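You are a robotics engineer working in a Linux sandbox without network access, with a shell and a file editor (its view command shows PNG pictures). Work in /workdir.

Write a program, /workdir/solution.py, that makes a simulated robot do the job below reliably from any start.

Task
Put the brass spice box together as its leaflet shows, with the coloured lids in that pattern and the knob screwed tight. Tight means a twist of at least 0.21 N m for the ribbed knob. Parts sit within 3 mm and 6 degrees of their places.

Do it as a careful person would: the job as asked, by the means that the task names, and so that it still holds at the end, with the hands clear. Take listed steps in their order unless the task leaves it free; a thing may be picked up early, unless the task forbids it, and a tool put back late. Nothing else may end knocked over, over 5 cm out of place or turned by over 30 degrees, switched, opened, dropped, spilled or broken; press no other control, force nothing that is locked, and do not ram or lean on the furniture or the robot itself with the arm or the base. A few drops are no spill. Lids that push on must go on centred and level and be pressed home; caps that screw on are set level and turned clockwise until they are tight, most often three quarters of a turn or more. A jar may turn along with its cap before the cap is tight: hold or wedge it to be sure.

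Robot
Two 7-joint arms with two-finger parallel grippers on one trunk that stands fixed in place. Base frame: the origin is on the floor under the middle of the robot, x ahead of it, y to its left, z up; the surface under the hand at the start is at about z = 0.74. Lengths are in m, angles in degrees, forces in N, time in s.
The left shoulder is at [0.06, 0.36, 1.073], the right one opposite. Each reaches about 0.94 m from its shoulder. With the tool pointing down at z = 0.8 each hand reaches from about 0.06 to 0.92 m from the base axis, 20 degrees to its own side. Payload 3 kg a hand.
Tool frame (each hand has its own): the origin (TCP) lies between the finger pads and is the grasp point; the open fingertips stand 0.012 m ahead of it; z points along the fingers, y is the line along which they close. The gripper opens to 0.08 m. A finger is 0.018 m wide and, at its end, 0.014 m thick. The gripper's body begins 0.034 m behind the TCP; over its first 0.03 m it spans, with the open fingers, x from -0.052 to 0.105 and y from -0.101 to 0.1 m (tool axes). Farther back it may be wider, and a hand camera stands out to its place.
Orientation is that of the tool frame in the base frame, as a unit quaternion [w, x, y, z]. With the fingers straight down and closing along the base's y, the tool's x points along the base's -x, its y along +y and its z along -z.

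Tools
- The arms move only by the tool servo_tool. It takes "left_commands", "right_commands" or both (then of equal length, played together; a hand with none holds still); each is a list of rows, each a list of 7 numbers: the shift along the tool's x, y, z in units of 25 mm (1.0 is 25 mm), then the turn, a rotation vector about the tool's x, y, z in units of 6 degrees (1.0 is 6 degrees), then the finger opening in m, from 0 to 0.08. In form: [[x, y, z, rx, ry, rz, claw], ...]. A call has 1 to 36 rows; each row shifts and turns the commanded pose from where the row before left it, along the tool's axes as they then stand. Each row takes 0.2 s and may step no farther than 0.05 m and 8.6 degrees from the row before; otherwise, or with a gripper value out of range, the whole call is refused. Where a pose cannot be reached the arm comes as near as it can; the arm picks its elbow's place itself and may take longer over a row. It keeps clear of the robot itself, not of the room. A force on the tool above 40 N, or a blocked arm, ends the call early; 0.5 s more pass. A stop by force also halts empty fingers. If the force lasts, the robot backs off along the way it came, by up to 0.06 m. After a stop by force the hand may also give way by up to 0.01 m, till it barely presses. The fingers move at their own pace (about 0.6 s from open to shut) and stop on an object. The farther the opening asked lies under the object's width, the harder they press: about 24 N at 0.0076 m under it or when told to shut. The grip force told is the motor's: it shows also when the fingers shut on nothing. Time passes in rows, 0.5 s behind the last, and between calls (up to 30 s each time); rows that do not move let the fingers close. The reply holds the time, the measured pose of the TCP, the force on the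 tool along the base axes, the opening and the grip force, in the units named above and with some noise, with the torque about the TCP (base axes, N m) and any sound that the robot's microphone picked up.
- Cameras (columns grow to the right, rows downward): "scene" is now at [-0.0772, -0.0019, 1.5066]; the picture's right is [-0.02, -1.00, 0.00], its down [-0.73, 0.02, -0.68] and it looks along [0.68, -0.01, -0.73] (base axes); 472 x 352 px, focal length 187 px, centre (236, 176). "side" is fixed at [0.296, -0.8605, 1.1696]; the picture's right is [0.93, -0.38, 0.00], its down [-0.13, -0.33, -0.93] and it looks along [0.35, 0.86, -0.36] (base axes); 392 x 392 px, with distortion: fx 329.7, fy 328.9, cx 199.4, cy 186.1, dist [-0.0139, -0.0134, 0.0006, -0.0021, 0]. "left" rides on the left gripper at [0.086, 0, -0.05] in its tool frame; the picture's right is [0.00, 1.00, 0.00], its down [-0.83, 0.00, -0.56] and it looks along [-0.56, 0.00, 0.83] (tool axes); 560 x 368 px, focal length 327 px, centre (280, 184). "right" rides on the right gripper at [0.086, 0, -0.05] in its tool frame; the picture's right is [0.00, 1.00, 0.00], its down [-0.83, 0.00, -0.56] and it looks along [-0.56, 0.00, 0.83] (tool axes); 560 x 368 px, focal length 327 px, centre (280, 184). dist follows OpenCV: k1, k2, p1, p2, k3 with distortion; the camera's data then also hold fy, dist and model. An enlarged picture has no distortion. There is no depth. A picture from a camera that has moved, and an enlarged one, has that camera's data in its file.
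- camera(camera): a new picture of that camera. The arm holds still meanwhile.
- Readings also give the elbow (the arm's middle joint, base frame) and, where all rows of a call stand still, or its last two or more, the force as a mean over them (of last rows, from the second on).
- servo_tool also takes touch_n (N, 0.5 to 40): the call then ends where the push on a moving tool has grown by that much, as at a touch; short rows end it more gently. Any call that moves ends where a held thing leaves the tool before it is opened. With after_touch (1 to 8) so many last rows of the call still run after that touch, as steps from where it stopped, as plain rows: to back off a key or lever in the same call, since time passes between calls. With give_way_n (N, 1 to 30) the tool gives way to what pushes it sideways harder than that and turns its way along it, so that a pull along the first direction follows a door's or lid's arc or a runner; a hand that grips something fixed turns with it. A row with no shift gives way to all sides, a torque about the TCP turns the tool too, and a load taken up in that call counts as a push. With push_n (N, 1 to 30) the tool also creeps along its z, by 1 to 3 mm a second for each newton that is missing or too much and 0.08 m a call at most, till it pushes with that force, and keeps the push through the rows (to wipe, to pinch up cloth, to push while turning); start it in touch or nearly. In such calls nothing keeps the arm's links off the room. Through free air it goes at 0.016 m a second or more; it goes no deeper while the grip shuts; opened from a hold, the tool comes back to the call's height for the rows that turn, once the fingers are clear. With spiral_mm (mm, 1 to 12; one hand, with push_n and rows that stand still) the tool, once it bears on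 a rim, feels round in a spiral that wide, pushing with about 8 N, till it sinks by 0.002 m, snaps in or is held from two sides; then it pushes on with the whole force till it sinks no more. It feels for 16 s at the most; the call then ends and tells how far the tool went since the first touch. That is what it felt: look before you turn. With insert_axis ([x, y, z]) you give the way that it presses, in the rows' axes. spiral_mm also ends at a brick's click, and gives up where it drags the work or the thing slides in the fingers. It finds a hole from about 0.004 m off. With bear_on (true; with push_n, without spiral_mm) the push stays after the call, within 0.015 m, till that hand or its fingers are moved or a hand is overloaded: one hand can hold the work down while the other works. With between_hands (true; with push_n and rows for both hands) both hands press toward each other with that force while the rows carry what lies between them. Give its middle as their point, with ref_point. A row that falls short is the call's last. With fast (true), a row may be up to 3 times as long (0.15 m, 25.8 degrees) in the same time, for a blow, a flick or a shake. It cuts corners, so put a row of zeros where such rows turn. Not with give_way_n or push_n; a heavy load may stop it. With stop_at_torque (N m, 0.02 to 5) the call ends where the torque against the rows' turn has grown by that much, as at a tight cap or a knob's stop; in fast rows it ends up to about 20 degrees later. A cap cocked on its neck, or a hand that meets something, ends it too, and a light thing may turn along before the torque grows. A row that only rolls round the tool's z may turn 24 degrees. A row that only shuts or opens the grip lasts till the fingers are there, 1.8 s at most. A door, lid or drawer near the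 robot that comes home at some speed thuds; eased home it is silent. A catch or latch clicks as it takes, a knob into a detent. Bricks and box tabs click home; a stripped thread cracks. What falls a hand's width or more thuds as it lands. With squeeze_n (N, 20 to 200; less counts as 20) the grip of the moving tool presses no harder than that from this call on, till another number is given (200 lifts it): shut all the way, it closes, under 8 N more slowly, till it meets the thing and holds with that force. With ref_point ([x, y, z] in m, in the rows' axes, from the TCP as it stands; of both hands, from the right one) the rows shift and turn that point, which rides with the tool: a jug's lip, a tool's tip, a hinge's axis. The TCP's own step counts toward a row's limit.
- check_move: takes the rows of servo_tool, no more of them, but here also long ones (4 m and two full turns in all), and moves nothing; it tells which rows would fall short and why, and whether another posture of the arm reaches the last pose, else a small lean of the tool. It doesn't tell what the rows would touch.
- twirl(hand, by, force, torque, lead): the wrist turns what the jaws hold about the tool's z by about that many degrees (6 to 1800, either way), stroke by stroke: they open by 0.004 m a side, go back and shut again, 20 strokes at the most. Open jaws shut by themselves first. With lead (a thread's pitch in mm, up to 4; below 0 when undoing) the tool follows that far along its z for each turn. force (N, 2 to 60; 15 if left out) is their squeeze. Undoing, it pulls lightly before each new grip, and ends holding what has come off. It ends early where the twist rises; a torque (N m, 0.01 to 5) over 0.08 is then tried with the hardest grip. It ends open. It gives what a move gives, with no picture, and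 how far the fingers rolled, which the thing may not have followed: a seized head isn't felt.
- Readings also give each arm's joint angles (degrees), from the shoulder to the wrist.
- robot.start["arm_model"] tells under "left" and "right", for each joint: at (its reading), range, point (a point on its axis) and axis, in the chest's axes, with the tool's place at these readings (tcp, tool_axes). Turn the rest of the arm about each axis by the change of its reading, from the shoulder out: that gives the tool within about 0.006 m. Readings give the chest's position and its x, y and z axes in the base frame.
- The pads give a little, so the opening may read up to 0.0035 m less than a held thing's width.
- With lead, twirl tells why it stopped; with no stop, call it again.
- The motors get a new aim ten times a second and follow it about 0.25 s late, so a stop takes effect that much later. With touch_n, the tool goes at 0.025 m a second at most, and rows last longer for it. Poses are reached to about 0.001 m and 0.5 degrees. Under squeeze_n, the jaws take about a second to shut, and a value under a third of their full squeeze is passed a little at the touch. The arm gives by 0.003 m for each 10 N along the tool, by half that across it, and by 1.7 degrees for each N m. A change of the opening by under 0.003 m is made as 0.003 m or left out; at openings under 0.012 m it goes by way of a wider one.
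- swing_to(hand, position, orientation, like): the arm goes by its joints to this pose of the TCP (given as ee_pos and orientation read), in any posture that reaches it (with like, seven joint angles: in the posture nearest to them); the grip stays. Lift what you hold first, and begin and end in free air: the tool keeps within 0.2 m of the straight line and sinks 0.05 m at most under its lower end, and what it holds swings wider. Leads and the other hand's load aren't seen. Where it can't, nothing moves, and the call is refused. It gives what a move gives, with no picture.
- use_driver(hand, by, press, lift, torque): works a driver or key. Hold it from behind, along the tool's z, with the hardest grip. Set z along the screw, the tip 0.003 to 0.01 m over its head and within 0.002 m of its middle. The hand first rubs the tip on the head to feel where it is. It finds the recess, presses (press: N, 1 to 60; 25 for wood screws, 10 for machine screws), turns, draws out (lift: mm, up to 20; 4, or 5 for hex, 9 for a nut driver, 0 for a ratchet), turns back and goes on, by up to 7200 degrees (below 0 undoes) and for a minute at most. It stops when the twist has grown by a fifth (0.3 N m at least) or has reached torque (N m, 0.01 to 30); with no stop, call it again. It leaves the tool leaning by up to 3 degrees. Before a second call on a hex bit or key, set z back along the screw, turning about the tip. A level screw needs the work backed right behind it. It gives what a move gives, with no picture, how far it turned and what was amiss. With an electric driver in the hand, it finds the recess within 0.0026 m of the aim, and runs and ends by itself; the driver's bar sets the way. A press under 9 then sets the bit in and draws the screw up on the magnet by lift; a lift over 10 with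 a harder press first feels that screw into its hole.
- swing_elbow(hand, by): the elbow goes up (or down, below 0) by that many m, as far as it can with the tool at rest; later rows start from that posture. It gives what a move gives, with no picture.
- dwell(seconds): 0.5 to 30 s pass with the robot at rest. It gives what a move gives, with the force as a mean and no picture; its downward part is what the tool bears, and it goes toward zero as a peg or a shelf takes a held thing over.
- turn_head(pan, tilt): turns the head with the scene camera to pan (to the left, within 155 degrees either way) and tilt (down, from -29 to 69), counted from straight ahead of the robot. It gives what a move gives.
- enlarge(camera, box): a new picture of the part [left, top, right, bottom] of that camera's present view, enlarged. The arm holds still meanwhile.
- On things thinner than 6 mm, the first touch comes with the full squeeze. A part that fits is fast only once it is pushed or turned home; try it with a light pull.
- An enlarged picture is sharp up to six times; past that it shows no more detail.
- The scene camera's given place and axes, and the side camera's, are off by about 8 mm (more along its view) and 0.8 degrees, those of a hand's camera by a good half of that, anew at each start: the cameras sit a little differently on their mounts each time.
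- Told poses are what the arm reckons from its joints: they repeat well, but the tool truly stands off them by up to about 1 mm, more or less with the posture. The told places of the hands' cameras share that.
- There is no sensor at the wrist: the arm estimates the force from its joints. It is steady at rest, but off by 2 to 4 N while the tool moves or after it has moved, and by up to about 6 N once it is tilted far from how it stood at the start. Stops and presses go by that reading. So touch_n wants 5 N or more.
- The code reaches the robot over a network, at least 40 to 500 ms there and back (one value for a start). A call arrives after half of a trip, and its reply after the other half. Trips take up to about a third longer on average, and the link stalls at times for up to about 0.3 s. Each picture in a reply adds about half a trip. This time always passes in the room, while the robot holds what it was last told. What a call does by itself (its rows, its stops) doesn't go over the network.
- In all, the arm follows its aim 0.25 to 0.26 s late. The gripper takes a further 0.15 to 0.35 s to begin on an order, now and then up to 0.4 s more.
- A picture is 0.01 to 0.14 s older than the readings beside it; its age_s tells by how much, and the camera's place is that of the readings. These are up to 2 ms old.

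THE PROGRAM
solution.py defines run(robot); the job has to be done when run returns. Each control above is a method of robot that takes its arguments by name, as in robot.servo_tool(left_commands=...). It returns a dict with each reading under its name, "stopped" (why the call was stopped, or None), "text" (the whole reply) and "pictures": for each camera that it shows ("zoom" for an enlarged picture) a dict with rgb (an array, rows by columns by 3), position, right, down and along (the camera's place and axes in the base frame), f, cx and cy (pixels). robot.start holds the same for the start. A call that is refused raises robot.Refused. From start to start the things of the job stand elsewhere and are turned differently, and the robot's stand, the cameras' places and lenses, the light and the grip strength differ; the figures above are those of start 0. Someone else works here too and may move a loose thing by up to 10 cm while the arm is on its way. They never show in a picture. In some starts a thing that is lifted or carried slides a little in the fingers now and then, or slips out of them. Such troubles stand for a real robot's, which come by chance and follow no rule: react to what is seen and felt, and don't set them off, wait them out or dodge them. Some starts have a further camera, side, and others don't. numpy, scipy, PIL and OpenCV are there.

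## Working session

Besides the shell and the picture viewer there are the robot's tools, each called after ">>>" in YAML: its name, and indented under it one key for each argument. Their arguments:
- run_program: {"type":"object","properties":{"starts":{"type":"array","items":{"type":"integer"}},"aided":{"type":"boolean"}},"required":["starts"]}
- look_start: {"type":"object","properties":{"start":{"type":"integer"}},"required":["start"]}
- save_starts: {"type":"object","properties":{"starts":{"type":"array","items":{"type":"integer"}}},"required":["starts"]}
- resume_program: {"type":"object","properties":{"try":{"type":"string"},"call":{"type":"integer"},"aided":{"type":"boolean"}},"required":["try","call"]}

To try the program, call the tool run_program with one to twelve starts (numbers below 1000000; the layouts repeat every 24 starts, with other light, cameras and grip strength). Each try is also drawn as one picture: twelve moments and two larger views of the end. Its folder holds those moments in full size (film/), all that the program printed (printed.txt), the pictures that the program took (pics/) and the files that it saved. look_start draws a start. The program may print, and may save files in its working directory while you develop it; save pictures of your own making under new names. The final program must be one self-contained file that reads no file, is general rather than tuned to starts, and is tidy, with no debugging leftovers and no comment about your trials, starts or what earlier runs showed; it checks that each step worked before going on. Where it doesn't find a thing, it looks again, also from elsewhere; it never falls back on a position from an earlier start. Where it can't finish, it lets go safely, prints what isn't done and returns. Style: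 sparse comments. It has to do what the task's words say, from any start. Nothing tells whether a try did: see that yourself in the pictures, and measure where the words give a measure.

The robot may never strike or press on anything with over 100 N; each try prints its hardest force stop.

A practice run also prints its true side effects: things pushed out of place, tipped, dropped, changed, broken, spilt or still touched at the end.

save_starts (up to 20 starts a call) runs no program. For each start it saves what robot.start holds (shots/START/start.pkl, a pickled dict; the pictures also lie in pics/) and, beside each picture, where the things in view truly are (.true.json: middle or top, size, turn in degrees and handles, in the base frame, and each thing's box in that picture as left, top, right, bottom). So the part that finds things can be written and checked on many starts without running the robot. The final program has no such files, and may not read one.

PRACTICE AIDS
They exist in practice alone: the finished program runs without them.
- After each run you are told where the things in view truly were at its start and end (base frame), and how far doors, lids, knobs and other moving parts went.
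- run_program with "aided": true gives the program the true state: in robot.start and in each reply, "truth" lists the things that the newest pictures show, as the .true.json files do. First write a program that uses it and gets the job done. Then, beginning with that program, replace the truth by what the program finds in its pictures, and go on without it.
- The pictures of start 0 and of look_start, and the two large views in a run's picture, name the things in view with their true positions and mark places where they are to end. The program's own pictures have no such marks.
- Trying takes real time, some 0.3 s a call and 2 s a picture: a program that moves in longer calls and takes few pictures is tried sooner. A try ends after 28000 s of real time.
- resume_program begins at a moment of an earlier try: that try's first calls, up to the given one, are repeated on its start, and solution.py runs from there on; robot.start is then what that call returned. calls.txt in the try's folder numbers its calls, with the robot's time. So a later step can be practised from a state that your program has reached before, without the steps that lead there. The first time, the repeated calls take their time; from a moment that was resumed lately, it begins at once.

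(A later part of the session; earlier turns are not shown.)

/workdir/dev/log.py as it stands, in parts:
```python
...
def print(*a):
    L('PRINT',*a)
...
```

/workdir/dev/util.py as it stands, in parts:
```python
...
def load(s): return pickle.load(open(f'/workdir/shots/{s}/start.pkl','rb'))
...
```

```bash
cd /workdir/dev/src; cat 70_job.py; cat ../log.py ../e11.py ../sc1.py
```

```text
SURVEY_VIEWS = (((0.64, 0.2, 1.1), -5), ((0.45, 0.2, 1.08), -25), ((0.62, 0.45, 1.1), -5))
SURVEY_SHIFTS = ((0, 0), (-0.05, -0.09), (0.01, 0.07), (-0.09, 0.03))
THREAD_PITCH, THREAD_LENGTH = 0.00125, 0.009
TIGHT_TWIST, STOP_TWIST = 0.21, 0.42
MISHAP_LIMIT, PICK_LIMIT = 25, 70


class Job:
    def __init__(self, robot):
        readings = dict(robot.start)
        self.arms = [Arm(robot, side, readings) for side in ("right", "left")]
        self.bench = Bench()
        self.planner = Planner(self.bench, self.arms)
        self.surveys = self.picks = 0
        self.calibrated = self.tight = False
        self.goal, self.shunned = None, []

    def other(self, arm):
        return self.arms[arm is self.arms[0]]

    def mishaps_at(self, goal):
        return sum(np.linalg.norm((goal - other) / POSE_UNITS) < 35 for other in self.shunned)

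    def travel(self, arm, goals, before=lambda goal: (goal,)):
        """Heads for the first goal in reach. Of the poses that lead up to it, the hand stops at the first."""
        for goal in sorted(itertools.islice(goals, 40 if self.shunned else 8), key=self.mishaps_at)[:8]:
            first, *rest = before(goal)
            for via in itertools.islice(self.planner.routes(arm, first), 4):
                if arm.can_pass([*via, *rest]):
                    self.goal = goal
                    arm.go(*via)
                    return goal
        return None

    def visit(self, arm, goals, before=lambda goal: (goal,)):
        goal = self.travel(arm, goals, before)
        if goal is None:
            raise Mishap(f"the {arm.side} hand finds no clear way")
        return goal

    def park(self, arm):
        if arm.miss(arm.parking) > 0.02:
            self.visit(arm, [arm.parking])

    def survey(self):
        shift = SURVEY_SHIFTS[self.surveys % len(SURVEY_SHIFTS)]
        self.surveys += 1
        views = {}
        for arm in self.arms:
            self.park(self.other(arm))
            arm.set_claw(0.0)
            views[arm] = []
            for (x, y, z), lean in SURVEY_VIEWS:
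                self.visit(arm, [pose((x + shift[0], arm.sign * (y + shift[1]), z), 0, (lean, 0))])
                views[arm].append(arm.look())
        pictures = [picture for arm in self.arms for picture in views[arm]]
        if self.calibrated:
            self.bench.follow_tin(pictures)
        else:
            self.bench.read_leaflet(pictures)
            self.bench.find_tin(pictures)
            for arm in reversed(self.arms):
                self.calibrate(arm, views[arm])
            self.bench.read_leaflet(pictures)
            self.calibrated = True
        self.bench.take_stock(pictures)

    def calibrate(self, arm, survey):
        """Looks at the tin from four sides, to learn its pose and how the hand's camera is mounted."""
        self.park(self.other(arm))
        tin, pictures = self.bench.tin, []
        for turn, z, back, side in ((90, 0.92, 0.04, -0.07), (0, 0.86, 0, 0), (-90, 0.92, 0.04, 0.07), (-180, 0.86, 0, 0)):
            yaw = arm.bearing(tin.pose) + arm.sign * turn
            reach = tin.xy - back * unit(yaw) + side * arm.sign * unit(yaw + 90) - arm.shoulder[:2]
            x, y = arm.shoulder[:2] + reach * min(1, 0.68 / np.linalg.norm(reach))
            self.visit(arm, [pose((min(x, 0.64), y, z), yaw + arm.sign * ease) for ease in (0, -0.15 * turn)])
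            pictures.append(arm.look())
        mount, tin = calibrate([*pictures, survey[1]], tin)
        if tin.score < 0.45:
            raise Mishap("the views of the tin do not agree")
        arm.mount = mount
        self.bench.tin = tin.moved(pose(tin.pose[:3], -90 + wrap(tin.pose[3] + 90, 60)))
        for picture in survey:
            picture.set_mount(mount)

    def recognise(self, picture, part, span):
        others = self.bench.things(part)
        seen = locate(picture, part, others, span)
        colours = likeness(picture, part.kind, part.colour, seen.pose[None, :3])[0]
        if seen.score < 0.45 or colours < (0.25 if part.kind == "cover" else 0.45) or is_reversed([picture], seen, others):
            self.bench.mistaken.append(part)
            raise Mishap(f"the {part} is not where it was seen")
        return seen

    def pick(self, plan):
        arm = plan.arm
        self.park(self.other(arm))
        arm.set_claw(wide_opening(plan.part, plan.across))
        grasp = self.travel(arm, plan.grasps, approach)
        if grasp is not None:
            self.take(arm, plan.part, grasp)
        return grasp is not None

    def take(self, arm, part, grasp):
        """From above the part, closes in on it, grips it and lifts it."""
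        near = part.shape.height - part.shape.grip_height + 0.008
        for span in (0.01, 0.003):
            shift = (self.recognise(arm.look(), part, span).pose - part.pose)[:3]
            grasp, part.pose = shifted(grasp, shift), shifted(part.pose, shift)
            arm.settle(backed(grasp, near))
        if arm.feel(grasp) > 0.003:
            raise Mishap(f"the fingers met something beside the {part}")
        arm.close_on(part)
        picture = arm.look()
        self.bench.loose = [other for other in self.bench.loose if other is not part]
        closing = tool_axes(picture.tool)[:2, 1]
        centred = part.at(part.xy + closing * ((picture.tool[:2] - part.xy) @ closing))
        seen = locate(picture, centred, (), 0.003)
        arm.grip = Grip(seen if seen.score > 0.5 else centred, picture.tool)
        arm.grip.remember(picture)
        arm.go(raised(arm.pose, LIFT), step=0.02)

    def set_down(self, arm, receivers):
        """Stands the held part on a free spot, or else puts it back."""
        grip, bench = arm.grip, self.bench
        spots = self.planner.free_spots(arm, grip, arm.pose, receivers)
        tool = self.travel(arm, spots, lambda p: (raised(p, LIFT), p, backed(p, HOVER)))
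        if tool is None:
            self.let_go(arm, self.visit(arm, [arm.gripped_at], lambda p: (raised(p, LIFT),)))
            raise Mishap(f"there is no room to put the {grip.part} down")
        foot = grip.part_at(tool).pose[:3]
        grip.follow(arm.look())
        self.let_go(arm, grip.tool_for(foot, tool[3]))
        bench.loose.append(grip.part.moved(pose(foot)))
        bench.mistaken = [other for other in bench.mistaken if gap(other.xy, foot) > 0.03]

    def let_go(self, arm, tool):
        if arm.feel(raised(tool, -0.002)) > 0.014:
            raise Mishap(f"something is in the way of the {arm.grip.part}")
        arm.set_claw(min(arm.gripped_from, wide_opening(arm.grip.part)))
        arm.go(backed(tool, HOVER), step=0.02)

    def aim(self, picture, step, held):
        """Where the held part's foot has to go, measured on what it is to rest on."""
        bench = self.bench
        tin = locate(picture, bench.tin, [*bench.loose, held], 0.005)
        if tin.score < 0.3:
            raise Mishap("the tin is not where it was seen")
        bench.place_tin(tin)
        place = tin.holding(step)
        if step.kind in ("cup", "cover"):
            return place.pose[:3]
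        kind = "cup" if step.kind == "lid" else "cover"
        below = next(inner for inner in tin.contents if inner.kind == kind and gap(inner.xy, step.xy) < 0.01)
        others, seen = [*bench.things(below), held], tin.holding(below)
        if kind == "cover":
            seen = replace(locate(picture, seen, others, 0.003), kind="stud")
        seen = refine(picture, refine(picture, slide(picture, seen, others, 0.002), others), others)
        if seen.score < 0.3:
            raise Mishap(f"the {below} is not where it was put")
        return seen.pose[:3] + [0, 0, step.pose[2] - below.pose[2] + THREAD_LENGTH * (step.kind == "knob")]

    def insert(self, arm, step):
        """Lowers the held part into its place, and returns the tool's pose there."""
        grip = arm.grip
        tool = self.visit(arm, self.planner.fittings(arm, step, grip), lambda p: (raised(p, LIFT), p))
        for attempt in range(4):
            picture = arm.look()
            grip.follow(picture)
            tool = grip.tool_for(self.aim(picture, step, grip.part_at(picture.tool)), tool[3])
            arm.settle(raised(tool, 0.021))
            arm.feel(raised(tool, -0.003))
            home = tool[2] + (0.0006 + 0.0005 * attempt if step.kind == "knob" else 0.003)
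            if attempt and arm.pose[2] > home:
                arm.press_down(6, 3, spiral_mm=3)
            if arm.pose[2] < home:
                return tool
            arm.go(raised(tool, LIFT), step=0.02)
        raise Mishap(f"the {step} does not go into its place")

    def fit(self, arm, step):
        for _ in range(3):
            tool = self.insert(arm, step)
            place = step.moved(pose(arm.grip.part_at(tool).pose[:3]))
            if step.kind == "knob":
                start = arm.pose
                for _ in range(3):
                    self.stroke(arm, step, start, 23)
                place.pose[2] -= 1.5 * THREAD_PITCH
            arm.set_claw(wide_opening(step) if step.kind == "knob" else release_opening(step))
            arm.go(raised(arm.pose, HOVER), step=0.02)
            if self.sits(arm.look(), place):
                self.bench.tin.contents += (step,)
                return
            self.take(arm, place, tool)
        raise Mishap(f"the {step} does not stay in its place")

    def sits(self, picture, place, but=None):
        seen = locate(picture, place, self.bench.things(but), 0.005)
        return seen.score > 0.35 and gap(seen.xy, place.xy) < 0.003 and seen.pose[2] < place.pose[2] + 0.003

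    def hold_cover(self, arm):
        """Lays the shut fingers on the cover's rim from the arm's own side, and keeps pressing."""
        def pressing(angle):
            tip = [*(self.bench.tin.xy + 0.086 * unit(angle)), TABLE + TIN_SHOULDER + GLASS_TOP + 0.009]
            return backed(pose(tip, angle, -78 * unit(angle)), FINGERTIP)

        arm.set_claw(0.0)
        poses = [pressing(arm.sign * angle) for angle in (90, 110, 70, 130)]
        poses = ranked(poses, self.bench.room(HAND_BODY, poses), 0.01, [0.01 * abs(abs(p[3]) - 90) for p in poses])
        press = self.visit(arm, poses, lambda p: (raised(backed(p, 0.08), 0.04), raised(p, 0.012)))
        arm.go(raised(press, 0.012), step=0.02)
        if not 0.008 < arm.feel(raised(press, -0.015), 8) < 0.022:
            raise Mishap("the hand did not find the cover's rim")
        arm.press_down(12, 8, bear_on=True)

    def stroke(self, arm, knob, start, pace):
        """Turns the knob by half a turn, and tells whether it bore a firm twist."""
        arm.close_on(knob, squeeze_n=30)
        stopped = arm.twist(STROKE, pace, THREAD_PITCH * STROKE / 360, stop_at_torque=STOP_TWIST)
        loaded = arm.read("wrist_torque")[2]
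        arm.set_claw(wide_opening(knob))
        released = abs(loaded - arm.read("wrist_torque")[2])
        arm.twist(arm.pose[3] - start[3], 23)
        arm.settle(start)
        return "torque" in (stopped or "") or released > TIGHT_TWIST

    def tighten(self):
        bench, knob = self.bench, self.bench.steps[-1]
        arm = min(self.arms, key=lambda arm: arm.miss(bench.tin.pose) if arm.slack(bench.tin.holding(knob).pose) > 0.02 else 9)
        self.park(self.other(arm))
        arm.set_claw(wide_opening(knob))
        grip = Grip(knob, raised(grasp_pose(knob, 0), 0.002))
        start = self.visit(arm, self.planner.fittings(arm, knob, grip), lambda p: (raised(p, HOVER), p))
        self.hold_cover(self.other(arm))
        start = grip.tool_for(self.knob_place(arm.look()).pose[:3], start[3])
        arm.settle(raised(start, 0.025))
        if arm.feel(start) > 0.003:
            raise Mishap("the fingers met something beside the knob")
        firm = 0
        for stroke in range(22):
            firm += self.stroke(arm, knob, start, 23 if stroke < 7 else 9)
            if firm == 3:
                break
        else:
            raise Mishap("the knob does not get tight")
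        arm.go(raised(start, HOVER), step=0.02)
        picture = arm.look()
        if not self.sits(picture, self.knob_place(picture), knob):
            raise Mishap("the knob does not sit on its washer")
        self.tight = True

    def knob_place(self, picture):
        """Where the knob belongs when it is screwed home, measured on the cover."""
        bench = self.bench
        cover, _, knob = bench.steps[-3:]
        bench.place_tin(locate(picture, bench.tin, (), 0.005))
        seen = locate(picture, bench.tin.holding(cover), bench.things(cover), 0.002)
        if seen.score < 0.3:
            raise Mishap("the cover is not where it was put")
        return knob.moved(raised(seen.pose, knob.pose[2] - cover.pose[2]))

    def look_around(self, arm, spot, distance):
        """Pictures of a spot from three sides."""
        self.park(self.other(arm))
        arm.set_claw(0.0)
        pictures, outward, tilts = [], arm.bearing(spot), np.array([0, 15, 30, 45])
        for turn in (60, -45, -150):
            poses = [pose(spot, outward + arm.sign * turn, tilt * unit(outward)) for tilt in tilts]
            poses = [shifted(p, tool_axes(p) @ [distance / 2 - 0.055, 0, -distance]) for p in poses]
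            rooms = self.bench.room(arm.points(), poses) * [arm.reaches(p) for p in poses]
            if self.travel(arm, ranked(poses, rooms, 0.01, 0.1 * tilts)) is not None:
                pictures.append(arm.look())
        return pictures

    def retrieve(self, missing):
        """Searches for a part that was not seen standing, and tells whether it had to be moved."""
        bench = self.bench
        for spots in bench.hiding_places(missing):
            centre = spots.mean(0) + [0, 0, 0.012]
            arms = sorted(self.arms, key=lambda arm: gap(arm.shoulder, centre))
            distance = 0.3 if missing.kind == "cover" else 0.085 + np.ptp(spots[:, 0]) / 2
            pictures = self.look_around(arms[0], centre, distance)
            part = find_fallen(pictures, missing, spots, bench.known()) if pictures else missing
            if part.score > 0.5:
                part = part.moved(raised(part.pose, max(spots[:, 2].min() - part.lowest, 0)))
                return not bench.claim(part) and self.stand_up(part, arms)
        bench.reconsider()
        return False

    def stand_up(self, part, arms):
        for (width, height, endwise), margin, arm in itertools.product(holds_on(part), (0.015, 0.006), arms):
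            grasps = self.planner.rightings(arm, part, height, endwise, width + margin)
            if grasps:
                self.park(self.other(arm))
                arm.set_claw(width + margin)
                grasp = self.travel(arm, grasps, approach)
                if grasp is not None:
                    self.take_fallen(arm, replace(part, odd_width=width), grasp)
                    self.set_down(arm, self.arms)
                    return True
        return False

    def take_fallen(self, arm, part, grasp):
        """Lifts a fallen part. Its grip is reckoned as if the part stood once the hand has turned it."""
        seen = locate(arm.look(), part, self.bench.known(), 0.005)
        if seen.score < 0.3:
            raise Mishap(f"the fallen {part} has moved")
        grasp = shifted(grasp, (seen.pose - part.pose)[:3])
        arm.settle(backed(grasp, 0.035))
        if arm.feel(grasp) > 0.004:
            raise Mishap(f"the fingers met something beside the fallen {part}")
        arm.close_on(part)
        part, tool = righted(seen, arm.pose)
        lowest = min(part.lowest, tool[2] - drop(np.hypot(*tool[4:])), underside(tool) - 0.007)
        arm.grip = Grip(part.moved(pose([*part.middle[:2], lowest])), tool)
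        arm.go(raised(arm.pose, LIFT), step=0.02)

    def advance(self):
        step = self.bench.todo[0]
        self.picks += 1
        for plan in self.planner.plans(step):
            if plan.grasps and self.pick(plan):
                return self.set_down(plan.arm, plan.receivers) if plan.receivers else self.fit(plan.arm, step)
        raise Mishap(f"no {step} can be taken")

    def withdraw(self):
        """Puts down what is held and takes both hands up and away."""
        for arm in self.arms:
            if arm.miss(arm.parking) < 0.02:
                continue
            if arm.grip:
                arm.move(raised(arm.pose, 0.02), step=0.02)
                self.set_down(arm, self.arms)
            elif arm.claw == 0 and arm.read("opening") > 0.002:
                arm.set_claw(min(arm.read("opening") + 0.008, 0.08))
            if arm.pose[2] < TABLE + 0.2:
                arm.move(raised(arm.pose, 0.04), step=0.02)
            self.park(arm)

    def work(self):
        for _ in range(MISHAP_LIMIT):
            try:
                self.withdraw()
                self.survey()
                if any(self.retrieve(part) for part in self.bench.missing):
                    continue
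                while self.bench.todo and self.picks < PICK_LIMIT:
                    self.advance()
                if not self.bench.todo:
                    self.tighten()
                return
            except Mishap as mishap:
                print(f"Looking again, as {mishap}.")
                self.shunned += [self.goal] * (self.goal is not None)

    def finish(self):
        for _ in range(2):
            with suppress(Mishap):
                self.withdraw()
        for arm in self.arms:
            if arm.grip:
                with suppress(Mishap):
                    arm.feel(raised(arm.pose, TABLE - arm.grip.part_at(arm.pose).pose[2]))
                    arm.set_claw(release_opening(arm.grip.part))
                    arm.go(raised(arm.pose, HOVER), step=0.02)
        if self.tight:
            print("The spice box is put together and its knob is tight.")
        else:
            left = ", ".join(map(str, self.bench.todo)) if self.calibrated else "all parts"
            print(f"Not done: {'fitting ' + left + '; ' if left else ''}tightening the knob.")


def run(robot):
    job = Job(robot)
    try:
        job.work()
    finally:
        job.finish()


# ---------------- development logging ----------------
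import pickle, time, traceback, builtins
_f=open('log.txt','w'); _rec=[]; _S={'n':0,'truth':{},'clock':0,'mis':0}
def L(*a): _f.write(f"[{_S['n']} {_S['clock']:.0f}s] "+' '.join(map(str,a))+'\n'); _f.flush()
def print(*a):
    L('PRINT',*a)
def r4(p): return '('+' '.join(f'{v:.4f}' for v in p[:3])+' '+' '.join(f'{v:.1f}' for v in p[3:])+')'
def tr(part):
    key={'cup':'spice cup','lid':part.colour+' cup lid','stud':'cover'}.get(part.kind,part.kind)
    c=[t for t in _S['truth'] if key in t['name'] and (part.kind!='cup' or 'lid' not in t['name'])]
    if not c: return ''
    t=min(c,key=lambda t:gap(t['centre'],part.xy)); e=(part.xy-t['centre'][:2])*1000
    return f"T[err {e[0]:.1f} {e[1]:.1f} dz {(part.pose[2]-t['foot_top_z'][0])*1000:.1f} tilt {t['tilt']}]"
_call=Arm.call
def call(self,name,**kw):
    _S['n']+=1; r=_call(self,name,**kw); _S['clock']=r.get('clock',_S['clock'])
    if name=='camera':
        _S['truth']=r.get('truth') or []
        sh={k:v for k,v in r['pictures'][self.side].items() if k!='rgb'}
        _rec.append(dict(n=_S['n'],side=self.side,shot=sh,tool=self.pose,opening=self.read('opening'),mount=self.mount,tint=self.tint,truth=_S['truth'],fits=[])); _S['pic']=_rec[-1]
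    elif name=='check_move':
        if 'fall short' in r['text']: L('  check:',r['text'][:200])
    else:
        o={k:v for k,v in kw.items() if 'commands' not in k and k!='insert_axis'}
        if r['stopped'] or o or _S.get('v'): L('   ',self.side[0],o,r4(self.pose),'F',self.read('wrist_force'),'tz',self.read('wrist_torque')[2],'op',self.read('opening'),'|',str(r['stopped'])[:90])
    return r
Arm.call=call
def _plain(p): return (p.kind,p.colour,p.pose.copy(),[_plain(c) for c in p.contents])
_locate=locate
def locate(picture,part,others,span,free=None):
    if part.kind=='rim': return _locate(picture,part,others,span)
    s=_locate(picture,part,others,span); _S['pic']['fits'].append((_plain(part),[_plain(o) for o in others if o.kind!='post'],span,free,_plain(s),s.score))
    lk=f"like {likeness(picture,s.kind,s.colour,s.pose[None,:3])[0][0]:.2f}" if s.kind!='stud' else ''
    L('  locate',s,r4(s.pose),'moved',np.round((s.pose-part.pose)[:3]*1000,1),f'score {s.score:.2f}',lk,tr(s)); return s
_fit_held=fit_held
def fit_held(picture,part):
    s=_fit_held(picture,part); _S['pic']['fits'].append((_plain(part),[],0,'held',_plain(s),s.score))
    L('  held',s,'d',np.round((s.pose-part.pose)[:3]@tool_axes(picture.tool)*1000,1),np.round((s.pose-part.pose)[4:],1),f'score {s.score:.2f}',tr(s)); return s
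def wrap_(cls,name,before=None,after=None):
    f=getattr(cls,name)
    def g(self,*a,**k):
        if before: L(before(self,*a))
        r=f(self,*a,**k)
        if after: L(after(self,r,*a))
        return r
    setattr(cls,name,g)
wrap_(Job,'pick',lambda s,p:f"PICK {p.arm.side} {p.part} {r4(p.part.pose)} n{len(p.grasps)} {r4(p.grasps[0])} room {s.bench.room(hand_points(wide_opening(p.part,p.across)),p.grasps[:1],p.part)[0]*1000:.0f} {'stage %.3f'%p.across if p.receivers else ''}")
wrap_(Job,'set_down',lambda s,a,r:'SETDOWN')
wrap_(Job,'insert',None,lambda s,r,a,st:f"IN {st} {r4(r)} off {np.round((a.pose-r)[:3]*1000,1)} room {s.bench.room(hand_points(release_opening(st)),[r])[0]*1000:.1f}")
wrap_(Job,'calibrate',None,lambda s,r,a,v:f"CAL {a.side} {np.round(a.mount[:3]*1000,1)} {np.round(np.degrees(a.mount[3:]),2)} {r4(s.bench.tin.pose)} {s.bench.tin.score:.2f} {tr(s.bench.tin)}")
wrap_(Job,'survey',None,lambda s,r:f"SURVEY posts {len(s.bench.clutter)} boards {[(b.right.round(2).tolist(),b.left.round(2).tolist()) for b in s.bench.boards]} "+'; '.join(f"{p} {p.xy.round(3)} {p.score:.2f}" for p in s.bench.loose)+f" MISSING {Counter(map(str,s.bench.todo))-Counter(map(str,s.bench.loose))}")
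_ff=find_fallen
def find_fallen(pictures,missing,spots,known):
    t=time.process_time(); q=_ff(pictures,missing,spots,known)
    T=min(_S['truth'] or [dict(centre=q.middle,name='',tilt=0)],key=lambda t:np.linalg.norm(q.middle-t['centre']))
    _S['pic']['fallen']=(_plain(missing),len(pictures),spots.mean(0),np.ptp(spots,axis=0),[_plain(k) for k in known],_plain(q),q.score)
    L(f"FALLEN {missing} n{len(pictures)} at {spots.mean(0).round(3)} -> {r4(q.pose)} lean {q.lean:.0f} score {q.score:.2f} cpu {time.process_time()-t:.0f} T[{T['name']} {T['tilt']} {np.round((q.middle-T['centre'])*1000)}]"); return q
wrap_(Job,'take_fallen',lambda s,a,p,g:f"RIGHT {a.side} w{p.grip_width} {r4(g)} resid {righted(p,g)[0].lean:.0f}")
wrap_(Job,'retrieve',None,lambda s,r,m:f"RETRIEVED {m} {r}")
_screw=Job.stroke
def screw(self,*a):
    _S['v']=1
    try: return _screw(self,*a)
    finally: _S['v']=0
Job.stroke=screw
MISHAP_LIMIT=14
def run(robot):
    job=Job(robot); t0=time.process_time()
    for f in (job.work,job.finish):
        try: f()
        except Exception: L(traceback.format_exc())
    L('END todo',[str(s) for s in job.bench.todo] if job.bench.steps and job.bench.tin else None,'tight',job.tight,'cpu',round(time.process_time()-t0))
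    pickle.dump(_rec,open('rec.pkl','wb'))
MISHAP_LIMIT=45
_adv=Job.advance; _H={}
def _grab(job,kind):
    b=job.bench
    for part in sorted([p for p in b.loose if p.kind==kind],key=lambda p:gap(p.xy,b.tin.xy)):
        arm=min(job.arms,key=lambda a:gap(a.shoulder,part.xy))
        g=job.planner.grasps(arm,part,TILTS[:7])
        if g and job.pick(Plan(arm,part,g)): return arm,part
    raise Mishap('nothing to toss')
def _drop(job,kind,where,lo,hi):
    b,rng=job.bench,_H['rng']; arm,part=_grab(job,kind); P=[]
    for _ in range(4000):
        if where=='table':
            xy=part.xy+rng.uniform(-.12,.12,2); z=TABLE
            if b.room(disc(part.shape.radius+0.005,0),[pose([*xy,TABLE+0.004])])<0.002 or not(0.35<xy[0]<0.72 and abs(xy[1])<0.35): continue
        elif where=='tin': xy=b.tin.xy+rng.uniform(0.01,0.065 if kind!='cover' else 0.04)*unit(rng.uniform(0,360)); z=TABLE+FOOT_HEIGHTS[kind]+0.02
        else: c=next(t for t in b.things() if t.kind=='cover'); xy=c.xy+rng.uniform(0.035,0.06)*unit(rng.uniform(0,360)); z=c.pose[2]+GLASS_TOP
        yaw=rng.choice(arm.yaws(np.r_[xy,0],5)); tilt=-rng.uniform(lo,hi)
        p=pose([*xy,z+0.02+(part.shape.height*0.6 if kind!='cover' else 0.02)+rng.uniform(0.008,0.03 if hi<66 else 0.16)+(0.02 if hi>0 else 0)],yaw,tilt*unit(yaw))
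        if tilt<-52 and backed(p,0.207)[2]<TABLE+0.16: continue
        if arm.reaches(p) and job.planner.room(arm,arm.points(),[p],b.things())>0.008: P.append(p)
        if len(P)==8: break
    job.visit(arm,P); arm.set_claw(0.07); arm.go(raised(arm.pose,0.05))
    raise Mishap(f'TOSSED {kind} {where}')
def advance(job):
    S=_H['todo']
    if not S and _H['stop']: job.picks=999; return
    if S and len(job.bench.tin.contents)>=S[0][0]: return _drop(job,*S.pop(0)[1:])
    return _adv(job)
Job.advance=advance
_run=run
def run(robot):
    rng=_H['rng']=np.random.default_rng(int(abs(robot.start['right_ee_pos'][0])*1e4))
    _H['todo'],_H['stop']=SCEN(rng)
    _run(robot)
def SCEN(rng): return [(1,'cup','table',70,95),(4,'cup','tin',35,65),(7,'lid','table',80,115),(8,'lid','table',80,115),(9,'lid','tin',0,60),(12,'lid','tin',70,110),(14,'cover','tin',0,0),(15,'washer',rng.choice(['table','glass']),70,95),(16,'knob','table',70,100),(16,'knob','glass',40,65)],False
```

```bash
cd /workdir; ls runs | tail -8; cat dev/ev.sh; for d in runs/024_*; do echo $d; grep -n "finds no clear way" $d/log.txt | head -1; done; python - <<'E'
import pickle,glob
s=pickle.load(open(sorted(glob.glob('/workdir/shots/*/start.pkl'))[0],'rb'))
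for j in s['arm_model']['right']['joints'] if 'joints' in s['arm_model']['right'] else [s['arm_model']['right']]: print(j)
E
```

```text
022_start7
023_start1
023_start12
023_start3
024_start1
024_start12
024_start2
024_start3
#!/bin/bash
for d in "$@"; do echo "== $d"; grep -h "PRINT\|FALLEN\|RIGHT\|RETRIEVED\|Error\|END\|MISSING Counter({" /workdir/runs/$d/log.txt | sed -e 's/SURVEY.*MISSING Counter/MISS/; s/PRINT Looking again, as //; s/ [0-9]*s\]/]/; s/FALLEN/F/; s/-> (\([^ ]*\) \([^ ]*\) \([^ ]*\) [^)]*)/-> \1 \2 \3/' | cut -c1-${W:-150} | awk '{k=$0; sub(/^\[[0-9]*\] /,"",k); if(k==p){n++} else {if(n)print "   x" n; n=0; print}; p=k}' | head -${N:-40}; done
runs/024_start1
56:[228 354s] PRINT Looking again, as the right hand finds no clear way.
runs/024_start12
113:[518 833s] PRINT Looking again, as the right hand finds no clear way.
runs/024_start2
runs/024_start3
343:[1260 1710s] PRINT Looking again, as the left hand finds no clear way.
{'at': [5.39, -15.01, 5.35, 134.01, 1.77, 60.85, 9.79], 'range': [[-164.0, 164.0], [-99.0, 99.0], [-164.0, 164.0], [6.0, 174.0], [-164.0, 164.0], [-33.0, 179.0], [-209.0, 119.0]], 'point': [[0.06, -0.36, 0.0], [0.06, -0.36, 0.0], [-0.0215, -0.3677, 0.3052], [0.0568, -0.3526, 0.3265], [0.4266, -0.2864, 0.2121], [0.4266, -0.2864, 0.2121], [0.5135, -0.2713, 0.1053]], 'axis': [[0.0, 0.0, 1.0], [-0.0939, 0.9956, 0.0], [-0.2579, -0.0243, 0.9659], [-0.1832, 0.9828, -0.0242], [0.8615, 0.1486, -0.4856], [-0.1685, 0.9857, 0.0028], [0.0013, 0.0031, -1.0]], 'slides': [False, False, False, False, False, False, False], 'tcp': [0.5137, -0.271, 0.0053], 'tool_axes': [[-1.0, 0.0016, -0.0013], [0.0016, 1.0, 0.0031], [0.0013, 0.0031, -1.0]]}
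```

```bash
cd /workdir; sed -n 40,58p runs/024_start1/log.txt | cut -c1-260; echo; sed -n 98,114p runs/024_start12/log.txt | cut -c1-260; grep -n "0.7648" -B6 -A3 runs/024_*/log.txt | cut -c1-260 | head -30
```

```text
[166 259s] PICK right cup (0.4420 -0.2020 0.7400 0.0 0.0 0.0) n39 (0.4420 -0.2020 0.7730 53.5 0.0 0.0) room 30 
[172 270s]   locate cup (0.4452 -0.2035 0.7410 0.0 0.0 0.0) moved [ 3.2 -1.5  1. ] score 0.29 like 0.82 T[err 4.2 -2.5 dz 9.0 tilt 90]
[172 270s] PRINT Looking again, as the cup is not where it was seen.
[196 298s]   locate tin (0.4645 -0.0338 0.7417 -117.4 0.0 0.0) moved [-0.3  1.   1.7] score 0.72 like 1.00 T[err -0.5 -0.8 dz 1.7 tilt 0]
[196 298s] SURVEY posts 203 boards [([0.83, -0.23], [0.81, 0.21]), ([0.82, -0.87], [0.81, -0.6])] cover [0.592 0.2  ] 0.96; knob [ 0.664 -0.109] 1.00; cup [ 0.682 -0.238] 0.98; green lid [ 0.616 -0.358] 0.98; cup [ 0.634 -0.175] 0.97; cup [ 0.715 -0.382] 0.95;
[207 316s] FALLEN cup n3 at [ 0.446 -0.201  0.743] -> (0.4247 -0.1993 0.7609 0.0 -89.2 11.2) lean 90 score 0.63 cpu 8 T[spice cup 90 [ 1. -0. -0.]]
[210 328s] RIGHT right w0.042 (0.4416 -0.2014 0.7610 171.8 -27.7 4.0) resid 12
[211 328s]   locate cup (0.4243 -0.1993 0.7610 0.0 -89.2 11.2) moved [-0.4  0.  -0. ] score 0.85 like 0.24 T[err -16.7 1.7 dz 29.0 tilt 90]
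[215 335s]     r {'touch_n': 7} (0.4401 -0.2016 0.7608 172.0 -28.1 4.2) F [-1.2, -1.8, 0.2] tz 0.04 op 0.0573 | None
[217 339s] SETDOWN
[221 349s]     r {'touch_n': 7} (0.3807 -0.1601 0.7597 171.9 49.6 -6.8) F [-1.6, 1.3, 2.2] tz 0.04 op 0.0411 | stopped in row 13 (right hand): the force on the tool changed by as much as was asked; the
[223 352s] RETRIEVED cup True
[225 354s]   check: right hand would fall short: row 4, 7, 8, 9 (row 4: the arm would meet the robot's body; short by 0.032 m and 15.0 degrees; another posture of the arm reaches the last pose)
[226 354s]   check: right hand would fall short: row 4, 5, 6, 7, 8, 9, 10 (row 4: the arm would meet the robot's body; short by 0.008 m and 4.0 degrees; another posture of the arm reaches the last pose)
[227 354s]   check: right hand would fall short: row 4, 5, 6, 7, 8, 9, 10 (row 4: the arm would meet the robot's body; short by 0.026 m and 14.0 degrees; another posture of the arm reaches the last pose)
[228 354s]   check: right hand would fall short: row 3, 4, 5, 6, 7, 8, 9, 10 (row 3: the arm would meet the robot's body; short by 0.014 m and 7.0 degrees; another posture of the arm reaches the last pose)
[228 354s] PRINT Looking again, as the right hand finds no clear way.
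[230 357s]   check: right hand would fall short: row 3, 4, 5, 6, 7, 8, 9 (row 3: the arm would meet the robot's body; short by 0.038 m and 19.0 degrees; another posture of the arm reaches the last pose)
[231 357s]   check: right hand would fall short: row 3, 4, 5, 6, 7, 8, 9, 10 (row 3: the arm would meet the robot's body; short by 0.021 m and 12.0 degrees; another posture of the arm reaches the last pose)

[463 743s]   locate cup (0.3847 -0.0595 0.7389 0.0 0.0 0.0) moved [ 2.7  4.5 -1.1] score 0.22 like 0.66 T[err 4.7 4.5 dz 6.9 tilt 90]
[463 743s] PRINT Looking again, as the cup is not where it was seen.
[487 774s]   locate tin (0.6069 -0.0004 0.7408 -89.9 0.0 0.0) moved [-0.5  0.6  0.8] score 0.69 like 0.97 T[err -0.1 -0.4 dz 0.8 tilt 0]
[487 774s] SURVEY posts 231 boards [([0.83, -0.22], [0.83, 0.22]), ([0.82, -0.8], [0.82, -0.55])] cover [0.604 0.242] 0.94; knob [0.775 0.221] 1.00; cup [ 0.763 -0.163] 0.98; cup [ 0.643 -0.328] 0.97; white lid [ 0.76 -0.04] 0.96; red lid [ 0.736 -0.343] 0.96;
[498 794s] FALLEN cup n3 at [ 0.383 -0.067  0.743] -> (0.3651 -0.0575 0.7608 0.0 -81.5 38.4) lean 90 score 0.64 cpu 8 T[spice cup 90 [ 1. -1. -0.]]
[501 807s] RIGHT right w0.042 (0.3805 -0.0647 0.7610 156.8 -25.7 11.1) resid 12
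[502 807s]   locate cup (0.3650 -0.0574 0.7607 0.0 -81.5 38.4) moved [-0.1  0.  -0.3] score 0.86 like 0.17 T[err -15.0 6.6 dz 28.7 tilt 90]
[505 813s]     r {'touch_n': 7} (0.3807 -0.0642 0.7608 156.4 -25.9 11.2) F [1.9, 0.4, -0.9] tz 0.03 op 0.0566 | None
[507 817s] SETDOWN
[511 828s]     r {'touch_n': 7} (0.3606 -0.1391 0.7612 176.6 50.1 -3.0) F [0.1, 1.2, 3.6] tz -0.02 op 0.041 | stopped in row 13 (right hand): the force on the tool changed by as much as was asked; the
[513 832s] RETRIEVED cup True
[515 833s]   check: right hand would fall short: row 7, 8, 9, 10 (row 7: joint 6, 7 at its end (1 is at the shoulder); short by 0.012 m and 5.0 degrees; another posture of the arm reaches the last pose)
[516 833s]   check: right hand would fall short: row 8, 9, 10, 11 (row 8: joint 6, 7 at its end (1 is at the shoulder); short by 0.017 m and 8.0 degrees; another posture of the arm reaches the last pose)
[517 833s]   check: right hand would fall short: row 8, 9, 10, 11 (row 8: joint 6, 7 at its end (1 is at the shoulder); short by 0.022 m and 11.0 degrees; another posture of the arm reaches the last pose)
[518 833s]   check: right hand would fall short: row 8, 9, 10, 11 (row 8: joint 6, 7 at its end (1 is at the shoulder); short by 0.03 m and 14.0 degrees; another posture of the arm reaches the last pose)
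[518 833s] PRINT Looking again, as the right hand finds no clear way.
[520 836s]   check: right hand would fall short: row 7, 8, 9, 10 (row 7: joint 6, 7 at its end (1 is at the shoulder); short by 0.025 m and 12.0 degrees; another posture of the arm reaches the last pose)
runs/024_start2/log.txt-74-[340 429s] SURVEY posts 275 boards [([0.82, -0.18], [0.83, 0.25]), ([0.81, -0.83], [0.81, -0.45])] cover [0.634 0.35 ] 0.91; knob [0.826 0.359] 1.00; cup [ 0.58  -0.229] 0.99; white lid [0.751 0.206] 0.98; green lid [ 0.781 -0.223] 0
runs/024_start2/log.txt-75-[351 445s] FALLEN cup n3 at [ 0.467 -0.155  0.743] -> (0.4609 -0.1594 0.7740 0.0 145.8 105.4) lean 180 score 0.68 cpu 7 T[ 0 [0. 0. 0.]]
runs/024_start2/log.txt-76-[354 461s] RIGHT right w0.042 (0.4609 -0.1594 0.7570 42.6 20.6 18.9) resid 102
runs/024_start2/log.txt-77-[355 461s]   locate cup (0.4613 -0.1588 0.7743 0.0 145.8 105.4) moved [0.5 0.5 0.3] score 0.68 like 0.20 
runs/024_start2/log.txt-78-[357 465s]     r {'touch_n': 7} (0.4615 -0.1590 0.7576 42.7 20.7 19.0) F [-0.7, -1.1, -1.2] tz 0.08 op 0.0573 | None
runs/024_start2/log.txt-79-[359 468s] SETDOWN
runs/024_start2/log.txt:80:[363 476s]     r {'touch_n': 7} (0.5412 -0.1392 0.7648 42.5 -36.8 -33.5) F [-1.6, 1.7, 2.8] tz 0.19 op 0.0417 | stopped in row 13 (right hand): the force on the tool changed by as much as was asked; the
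runs/024_start2/log.txt-81-[365 479s] RETRIEVED cup True
runs/024_start2/log.txt-82-[389 502s]   locate tin (0.6064 0.1009 0.7408 -89.1 0.0 0.0) moved [-0.4  0.8  0.8] score 0.59 like 1.00 T[err -0.6 0.9 dz 0.8 tilt 0]
runs/024_start2/log.txt-83-[389 502s] SURVEY posts 260 boards [([0.82, -0.18], [0.83, 0.25]), ([0.81, -0.83], [0.81, -0.45])] cover [0.628 0.35 ] 0.93; knob [0.826 0.359] 0.99; white lid [0.751 0.206] 0.97; red lid [ 0.64  -0.163] 0.95; cup [ 0.58  -0.229] 0.9
--
runs/024_start2/log.txt-302-[1168 1655s] SURVEY posts 269 boards [([0.82, -0.18], [0.83, 0.25]), ([0.81, -0.83], [0.81, -0.45])] cover [0.634 0.35 ] 0.92; knob [0.826 0.359] 1.00; blue lid [ 0.736 -0.052] 0.80; orange washer [0.772 0.392] 0.80 MISSING Counter(
runs/024_start2/log.txt-303-[1177 1668s] FALLEN green lid n3 at [0.607 0.101 0.766] -> (0.5652 0.1518 0.7649 0.0 -3.8 -88.6) lean 89 score 0.70 cpu 23 T[green cup lid 87 [-0. -0.  0.]]
runs/024_start2/log.txt-304-[1177 1668s] RETRIEVED green lid False
runs/024_start2/log.txt-305-[1177 1668s] PRINT Looking again, as no green lid is to be seen.
runs/024_start2/log.txt-306-[1199 1715s]   locate tin (0.6068 0.1014 0.7416 -90.3 0.0 0.0) moved [-0.2  0.2  1.6] score 0.59 like 0.70 T[err -0.2 1.4 dz 1.6 tilt 0]
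runs/024_start2/log.txt-307-[1199 1715s] SURVEY posts 268 boards [([0.82, -0.18], [0.83, 0.25]), ([0.81, -0.83], [0.81, -0.45])] cover [0.634 0.344] 0.93; knob [0.826 0.359] 1.00; orange washer [0.769 0.392] 0.80; blue lid [ 0.736 -0.052] 0.79 MISSING Counter(
runs/024_start2/log.txt:308:[1208 1728s] FALLEN green lid n3 at [0.607 0.101 0.766] -> (0.5652 0.1517 0.7648 0.0 -3.3 -89.5) lean 90 score 0.64 cpu 23 T[green cup lid 87 [-0. -0. -0.]]
runs/024_start2/log.txt-309-[1208 1728s] RETRIEVED green lid False
runs/024_start2/log.txt-310-[1208 1728s] PRINT Looking again, as no green lid is to be seen.
runs/024_start2/log.txt-311-[1230 1777s]   locate tin (0.6073 0.1007 0.7399 -90.1 0.0 0.0) moved [ 0.4 -0.7 -0.1] score 0.63 like 0.77 T[err 0.3 0.7 dz -0.1 tilt 0]
--
runs/024_start2/log.txt-352-[1480 2291s] SURVEY posts 260 boards [([0.82, -0.18], [0.83, 0.25]), ([0.81, -0.83], [0.81, -0.45])] cover [0.634 0.344] 0.92; knob [0.826 0.359] 1.00; blue lid [ 0.736 -0.052] 0.83; orange washer [0.772 0.392] 0.79 MISSING Counter(
runs/024_start2/log.txt-353-[1489 2305s] FALLEN green lid n3 at [0.607 0.101 0.766] -> (0.5651 0.1516 0.7647 0.0 -4.4 -88.8) lean 89 score 0.62 cpu 25 T[green cup lid 87 [-0. -0. -0.]]
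runs/024_start2/log.txt-354-[1489 2305s] RETRIEVED green lid False
runs/024_start2/log.txt-355-[1489 2305s] PRINT Looking again, as no green lid is to be seen.
runs/024_start2/log.txt-356-[1511 2355s]   locate tin (0.6066 0.1009 0.7413 -89.8 0.0 0.0) moved [-0.4 -0.1  1.3] score 0.61 like 0.78 T[err -0.4 0.9 dz 1.3 tilt 0]
runs/024_start2/log.txt-357-[1511 2355s] SURVEY posts 260 boards [([0.82, -0.18], [0.83, 0.25]), ([0.81, -0.83], [0.81, -0.45])] cover [0.628 0.344] 0.96; knob [0.826 0.359] 1.00; orange washer [0.772 0.392] 0.80; blue lid [ 0.736 -0.052] 0.78 MISSING Counter(
runs/024_start2/log.txt:358:[1520 2369s] FALLEN green lid n3 at [0.607 0.101 0.766] -> (0.5652 0.1520 0.7648 0.0 -4.0 -87.3) lean 87 score 0.63 cpu 26 T[green cup lid 87 [-0. -0.  0.]]
runs/024_start2/log.txt-359-[1520 2369s] RETRIEVED green lid False
```

```bash
cd /workdir; grep -n "blocked\|fell short\|in the way\|met something" runs/02[1-4]_*/log.txt | cut -c1-230
```

```text
runs/021_start2/log.txt:75:[224 284s]     l {} (0.5879 0.2287 0.8261 -115.1 58.5 39.5) F [-0.5, -1.6, 0.1] tz 0.05 op 0.0113 | stopped in row 19 (left hand): the arm was blocked (forearm on something outside); the com
runs/021_start2/log.txt:76:[224 284s] PRINT Mishap('the left arm fell short: stopped in row 19 (left hand): the arm was blocked (forearm on something outside); the commanded pose is now the measured one')
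runs/021_start2/log.txt:110:[296 364s]     l {} (0.5208 0.2369 0.8272 -115.2 57.8 41.0) F [-0.7, -1.2, 0.3] tz -0.05 op 0.0105 | stopped in row 19 (left hand): the arm was blocked (forearm on something outside); the com
runs/021_start2/log.txt:111:[296 364s] PRINT Mishap('the left arm fell short: stopped in row 19 (left hand): the arm was blocked (forearm on something outside); the commanded pose is now the measured one')
runs/021_start5/log.txt:136:[370 462s]     l {} (0.5139 0.2934 0.8521 -133.1 65.3 36.4) F [0.4, -1.6, 1.3] tz 0.23 op 0.03 | stopped in row 25 (left hand): the arm was blocked (forearm on something outside); the com
runs/021_start5/log.txt:137:[370 462s] PRINT Mishap('the left arm fell short: stopped in row 25 (left hand): the arm was blocked (forearm on something outside); the commanded pose is now the measured one')
runs/022_start12/log.txt:49:[260 419s] PRINT Looking again, as the left arm fell short: stopped in row 3 (left hand): the force on the tool passed its limit at 40 N (the readings are from after the stop); the commanded pose is now
runs/022_start12/log.txt:52:[265 424s] PRINT Looking again, as the left arm fell short: stopped in row 3 (left hand): the force on the tool passed its limit at 40 N (the readings are from after the stop); the commanded pose is now
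runs/022_start12/log.txt:55:[270 429s] PRINT Looking again, as the left arm fell short: stopped in row 3 (left hand): the force on the tool passed its limit at 40 N (the readings are from after the stop); the commanded pose is now
runs/022_start12/log.txt:57:[275 435s] PRINT Looking again, as the left arm fell short: None.
runs/022_start12/log.txt:60:[280 440s] PRINT Looking again, as the left arm fell short: stopped in row 3 (left hand): the force on the tool passed its limit at 40 N (the readings are from after the stop); the commanded pose is now
runs/022_start12/log.txt:63:[285 445s] PRINT Looking again, as the left arm fell short: stopped in row 3 (left hand): the force on the tool passed its limit at 40 N (the readings are from after the stop); the commanded pose is now
runs/022_start12/log.txt:66:[290 450s] PRINT Looking again, as the left arm fell short: stopped in row 3 (left hand): the force on the tool passed its limit at 40 N (the readings are from after the stop); the commanded pose is now
runs/022_start12/log.txt:69:[295 455s] PRINT Looking again, as the left arm fell short: stopped in row 3 (left hand): the force on the tool passed its limit at 40 N (the readings are from after the stop); the commanded pose is now
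runs/022_start12/log.txt:72:[300 460s] PRINT Looking again, as the left arm fell short: stopped in row 3 (left hand): the force on the tool passed its limit at 40 N (the readings are from after the stop); the commanded pose is now
runs/022_start12/log.txt:75:[305 466s] PRINT Looking again, as the left arm fell short: stopped in row 3 (left hand): the force on the tool passed its limit at 40 N (the readings are from after the stop); the commanded pose is now
runs/022_start12/log.txt:78:[310 471s] PRINT Looking again, as the left arm fell short: stopped in row 3 (left hand): the force on the tool passed its limit at 40 N (the readings are from after the stop); the commanded pose is now
runs/022_start12/log.txt:81:[315 476s] PRINT Looking again, as the left arm fell short: stopped in row 3 (left hand): the force on the tool passed its limit at 40 N (the readings are from after the stop); the commanded pose is now
runs/022_start12/log.txt:84:[320 481s] PRINT Looking again, as the left arm fell short: stopped in row 3 (left hand): the force on the tool passed its limit at 40 N (the readings are from after the stop); the commanded pose is now
runs/022_start12/log.txt:86:[325 486s] PRINT Looking again, as the left arm fell short: None.
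runs/022_start12/log.txt:89:[330 492s] PRINT Looking again, as the left arm fell short: stopped in row 3 (left hand): the force on the tool passed its limit at 40 N (the readings are from after the stop); the commanded pose is now
runs/022_start12/log.txt:92:[335 497s] PRINT Looking again, as the left arm fell short: stopped in row 3 (left hand): the force on the tool passed its limit at 40 N (the readings are from after the stop); the commanded pose is now
runs/022_start12/log.txt:95:[340 502s] PRINT Looking again, as the left arm fell short: stopped in row 3 (left hand): the force on the tool passed its limit at 40 N (the readings are from after the stop); the commanded pose is now
runs/022_start12/log.txt:98:[345 507s] PRINT Looking again, as the left arm fell short: stopped in row 3 (left hand): the force on the tool passed its limit at 40 N (the readings are from after the stop); the commanded pose is now
runs/022_start12/log.txt:101:[350 512s] PRINT Looking again, as the left arm fell short: stopped in row 3 (left hand): the force on the tool passed its limit at 40 N (the readings are from after the stop); the commanded pose is no
runs/022_start12/log.txt:104:[355 517s] PRINT Looking again, as the left arm fell short: stopped in row 3 (left hand): the force on the tool passed its limit at 40 N (the readings are from after the stop); the commanded pose is no
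runs/022_start12/log.txt:107:[360 522s] PRINT Looking again, as the left arm fell short: stopped in row 3 (left hand): the force on the tool passed its limit at 40 N (the readings are from after the stop); the commanded pose is no
runs/022_start12/log.txt:110:[365 528s] PRINT Looking again, as the left arm fell short: stopped in row 3 (left hand): the force on the tool passed its limit at 40 N (the readings are from after the stop); the commanded pose is no
runs/022_start12/log.txt:113:[370 533s] PRINT Looking again, as the left arm fell short: stopped in row 3 (left hand): the force on the tool passed its limit at 40 N (the readings are from after the stop); the commanded pose is no
runs/022_start12/log.txt:116:[375 538s] PRINT Looking again, as the left arm fell short: stopped in row 3 (left hand): the force on the tool passed its limit at 40 N (the readings are from after the stop); the commanded pose is no
runs/022_start12/log.txt:119:[380 543s] PRINT Looking again, as the left arm fell short: stopped in row 3 (left hand): the force on the tool passed its limit at 40 N (the readings are from after the stop); the commanded pose is no
runs/022_start12/log.txt:122:[385 548s] PRINT Looking again, as the left arm fell short: stopped in row 3 (left hand): the force on the tool passed its limit at 40 N (the readings are from after the stop); the commanded pose is no
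runs/022_start12/log.txt:125:[390 553s] PRINT Looking again, as the left arm fell short: stopped in row 3 (left hand): the force on the tool passed its limit at 40 N (the readings are from after the stop); the commanded pose is no
runs/022_start12/log.txt:128:[395 558s] PRINT Looking again, as the left arm fell short: stopped in row 3 (left hand): the force on the tool passed its limit at 40 N (the readings are from after the stop); the commanded pose is no
runs/022_start12/log.txt:131:[400 564s] PRINT Looking again, as the left arm fell short: stopped in row 3 (left hand): the force on the tool passed its limit at 40 N (the readings are from after the stop); the commanded pose is no
runs/022_start12/log.txt:134:[405 569s] PRINT Looking again, as the left arm fell short: stopped in row 3 (left hand): the force on the tool passed its limit at 40 N (the readings are from after the stop); the commanded pose is no
runs/022_start12/log.txt:137:[410 574s] PRINT Looking again, as the left arm fell short: stopped in row 3 (left hand): the force on the tool passed its limit at 40 N (the readings are from after the stop); the commanded pose is no
runs/022_start12/log.txt:140:[415 579s] PRINT Looking again, as the left arm fell short: stopped in row 3 (left hand): the force on the tool passed its limit at 40 N (the readings are from after the stop); the commanded pose is no
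runs/022_start12/log.txt:143:[420 584s] PRINT Looking again, as the left arm fell short: stopped in row 3 (left hand): the force on the tool passed its limit at 40 N (the readings are from after the stop); the commanded pose is no
runs/022_start12/log.txt:146:[425 589s] PRINT Looking again, as the left arm fell short: stopped in row 3 (left hand): the force on the tool passed its limit at 40 N (the readings are from after the stop); the commanded pose is no
runs/022_start12/log.txt:148:[430 594s] PRINT Looking again, as the left arm fell short: None.
runs/022_start12/log.txt:151:[435 600s] PRINT Looking again, as the left arm fell short: stopped in row 3 (left hand): the force on the tool passed its limit at 40 N (the readings are from after the stop); the commanded pose is no
runs/022_start12/log.txt:154:[440 605s] PRINT Looking again, as the left arm fell short: stopped in row 3 (left hand): the force on the tool passed its limit at 40 N (the readings are from after the stop); the commanded pose is no
runs/022_start12/log.txt:157:[445 610s] PRINT Looking again, as the left arm fell short: stopped in row 3 (left hand): the force on the tool passed its limit at 40 N (the readings are from after the stop); the commanded pose is no
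runs/022_start12/log.txt:160:[450 615s] PRINT Looking again, as the left arm fell short: stopped in row 3 (left hand): the force on the tool passed its limit at 40 N (the readings are from after the stop); the commanded pose is no
runs/022_start12/log.txt:162:[455 620s] PRINT Looking again, as the left arm fell short: None.
runs/022_start12/log.txt:165:[460 625s] PRINT Looking again, as the left arm fell short: stopped in row 3 (left hand): the force on the tool passed its limit at 40 N (the readings are from after the stop); the commanded pose is no
runs/022_start7/log.txt:19:[105 163s]     l {} (0.6901 -0.1140 0.8194 -144.8 70.9 48.7) F [3.0, -4.2, -1.1] tz 0.51 op 0.0117 | stopped in row 22 (left hand): the arm was blocked (forearm on something outside); the com
runs/022_start7/log.txt:20:[105 163s] PRINT Looking again, as the left arm fell short: stopped in row 22 (left hand): the arm was blocked (forearm on something outside); the commanded pose is now the measured one.
runs/023_start12/log.txt:71:[359 637s] PRINT Looking again, as the fingers met something beside the fallen orange washer.
runs/023_start3/log.txt:34:[188 256s]     l {} (0.6934 0.3171 0.8026 -72.5 -22.6 72.5) F [-1.2, 0.1, 0.0] tz 0.29 op 0.0307 | stopped in row 17 (left hand): the arm was blocked (forearm on something outside); the com
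runs/023_start3/log.txt:35:[188 256s] PRINT Looking again, as the left arm fell short: stopped in row 17 (left hand): the arm was blocked (forearm on something outside); the commanded pose is now the measured one.
runs/024_start3/log.txt:129:[554 744s]     r {'touch_n': 7} (0.6907 -0.1491 0.7648 128.6 31.4 -38.7) F [-0.9, -0.6, 0.7] tz 0.13 op 0.0568 | stopped in row 10 (right hand): the arm was blocked (forearm on something outside); the c
runs/024_start3/log.txt:131:[555 745s] PRINT Looking again, as the fingers met something beside the fallen cup.
runs/024_start3/log.txt:348:[1266 1728s] PRINT Looking again, as something is in the way of the cover.
```

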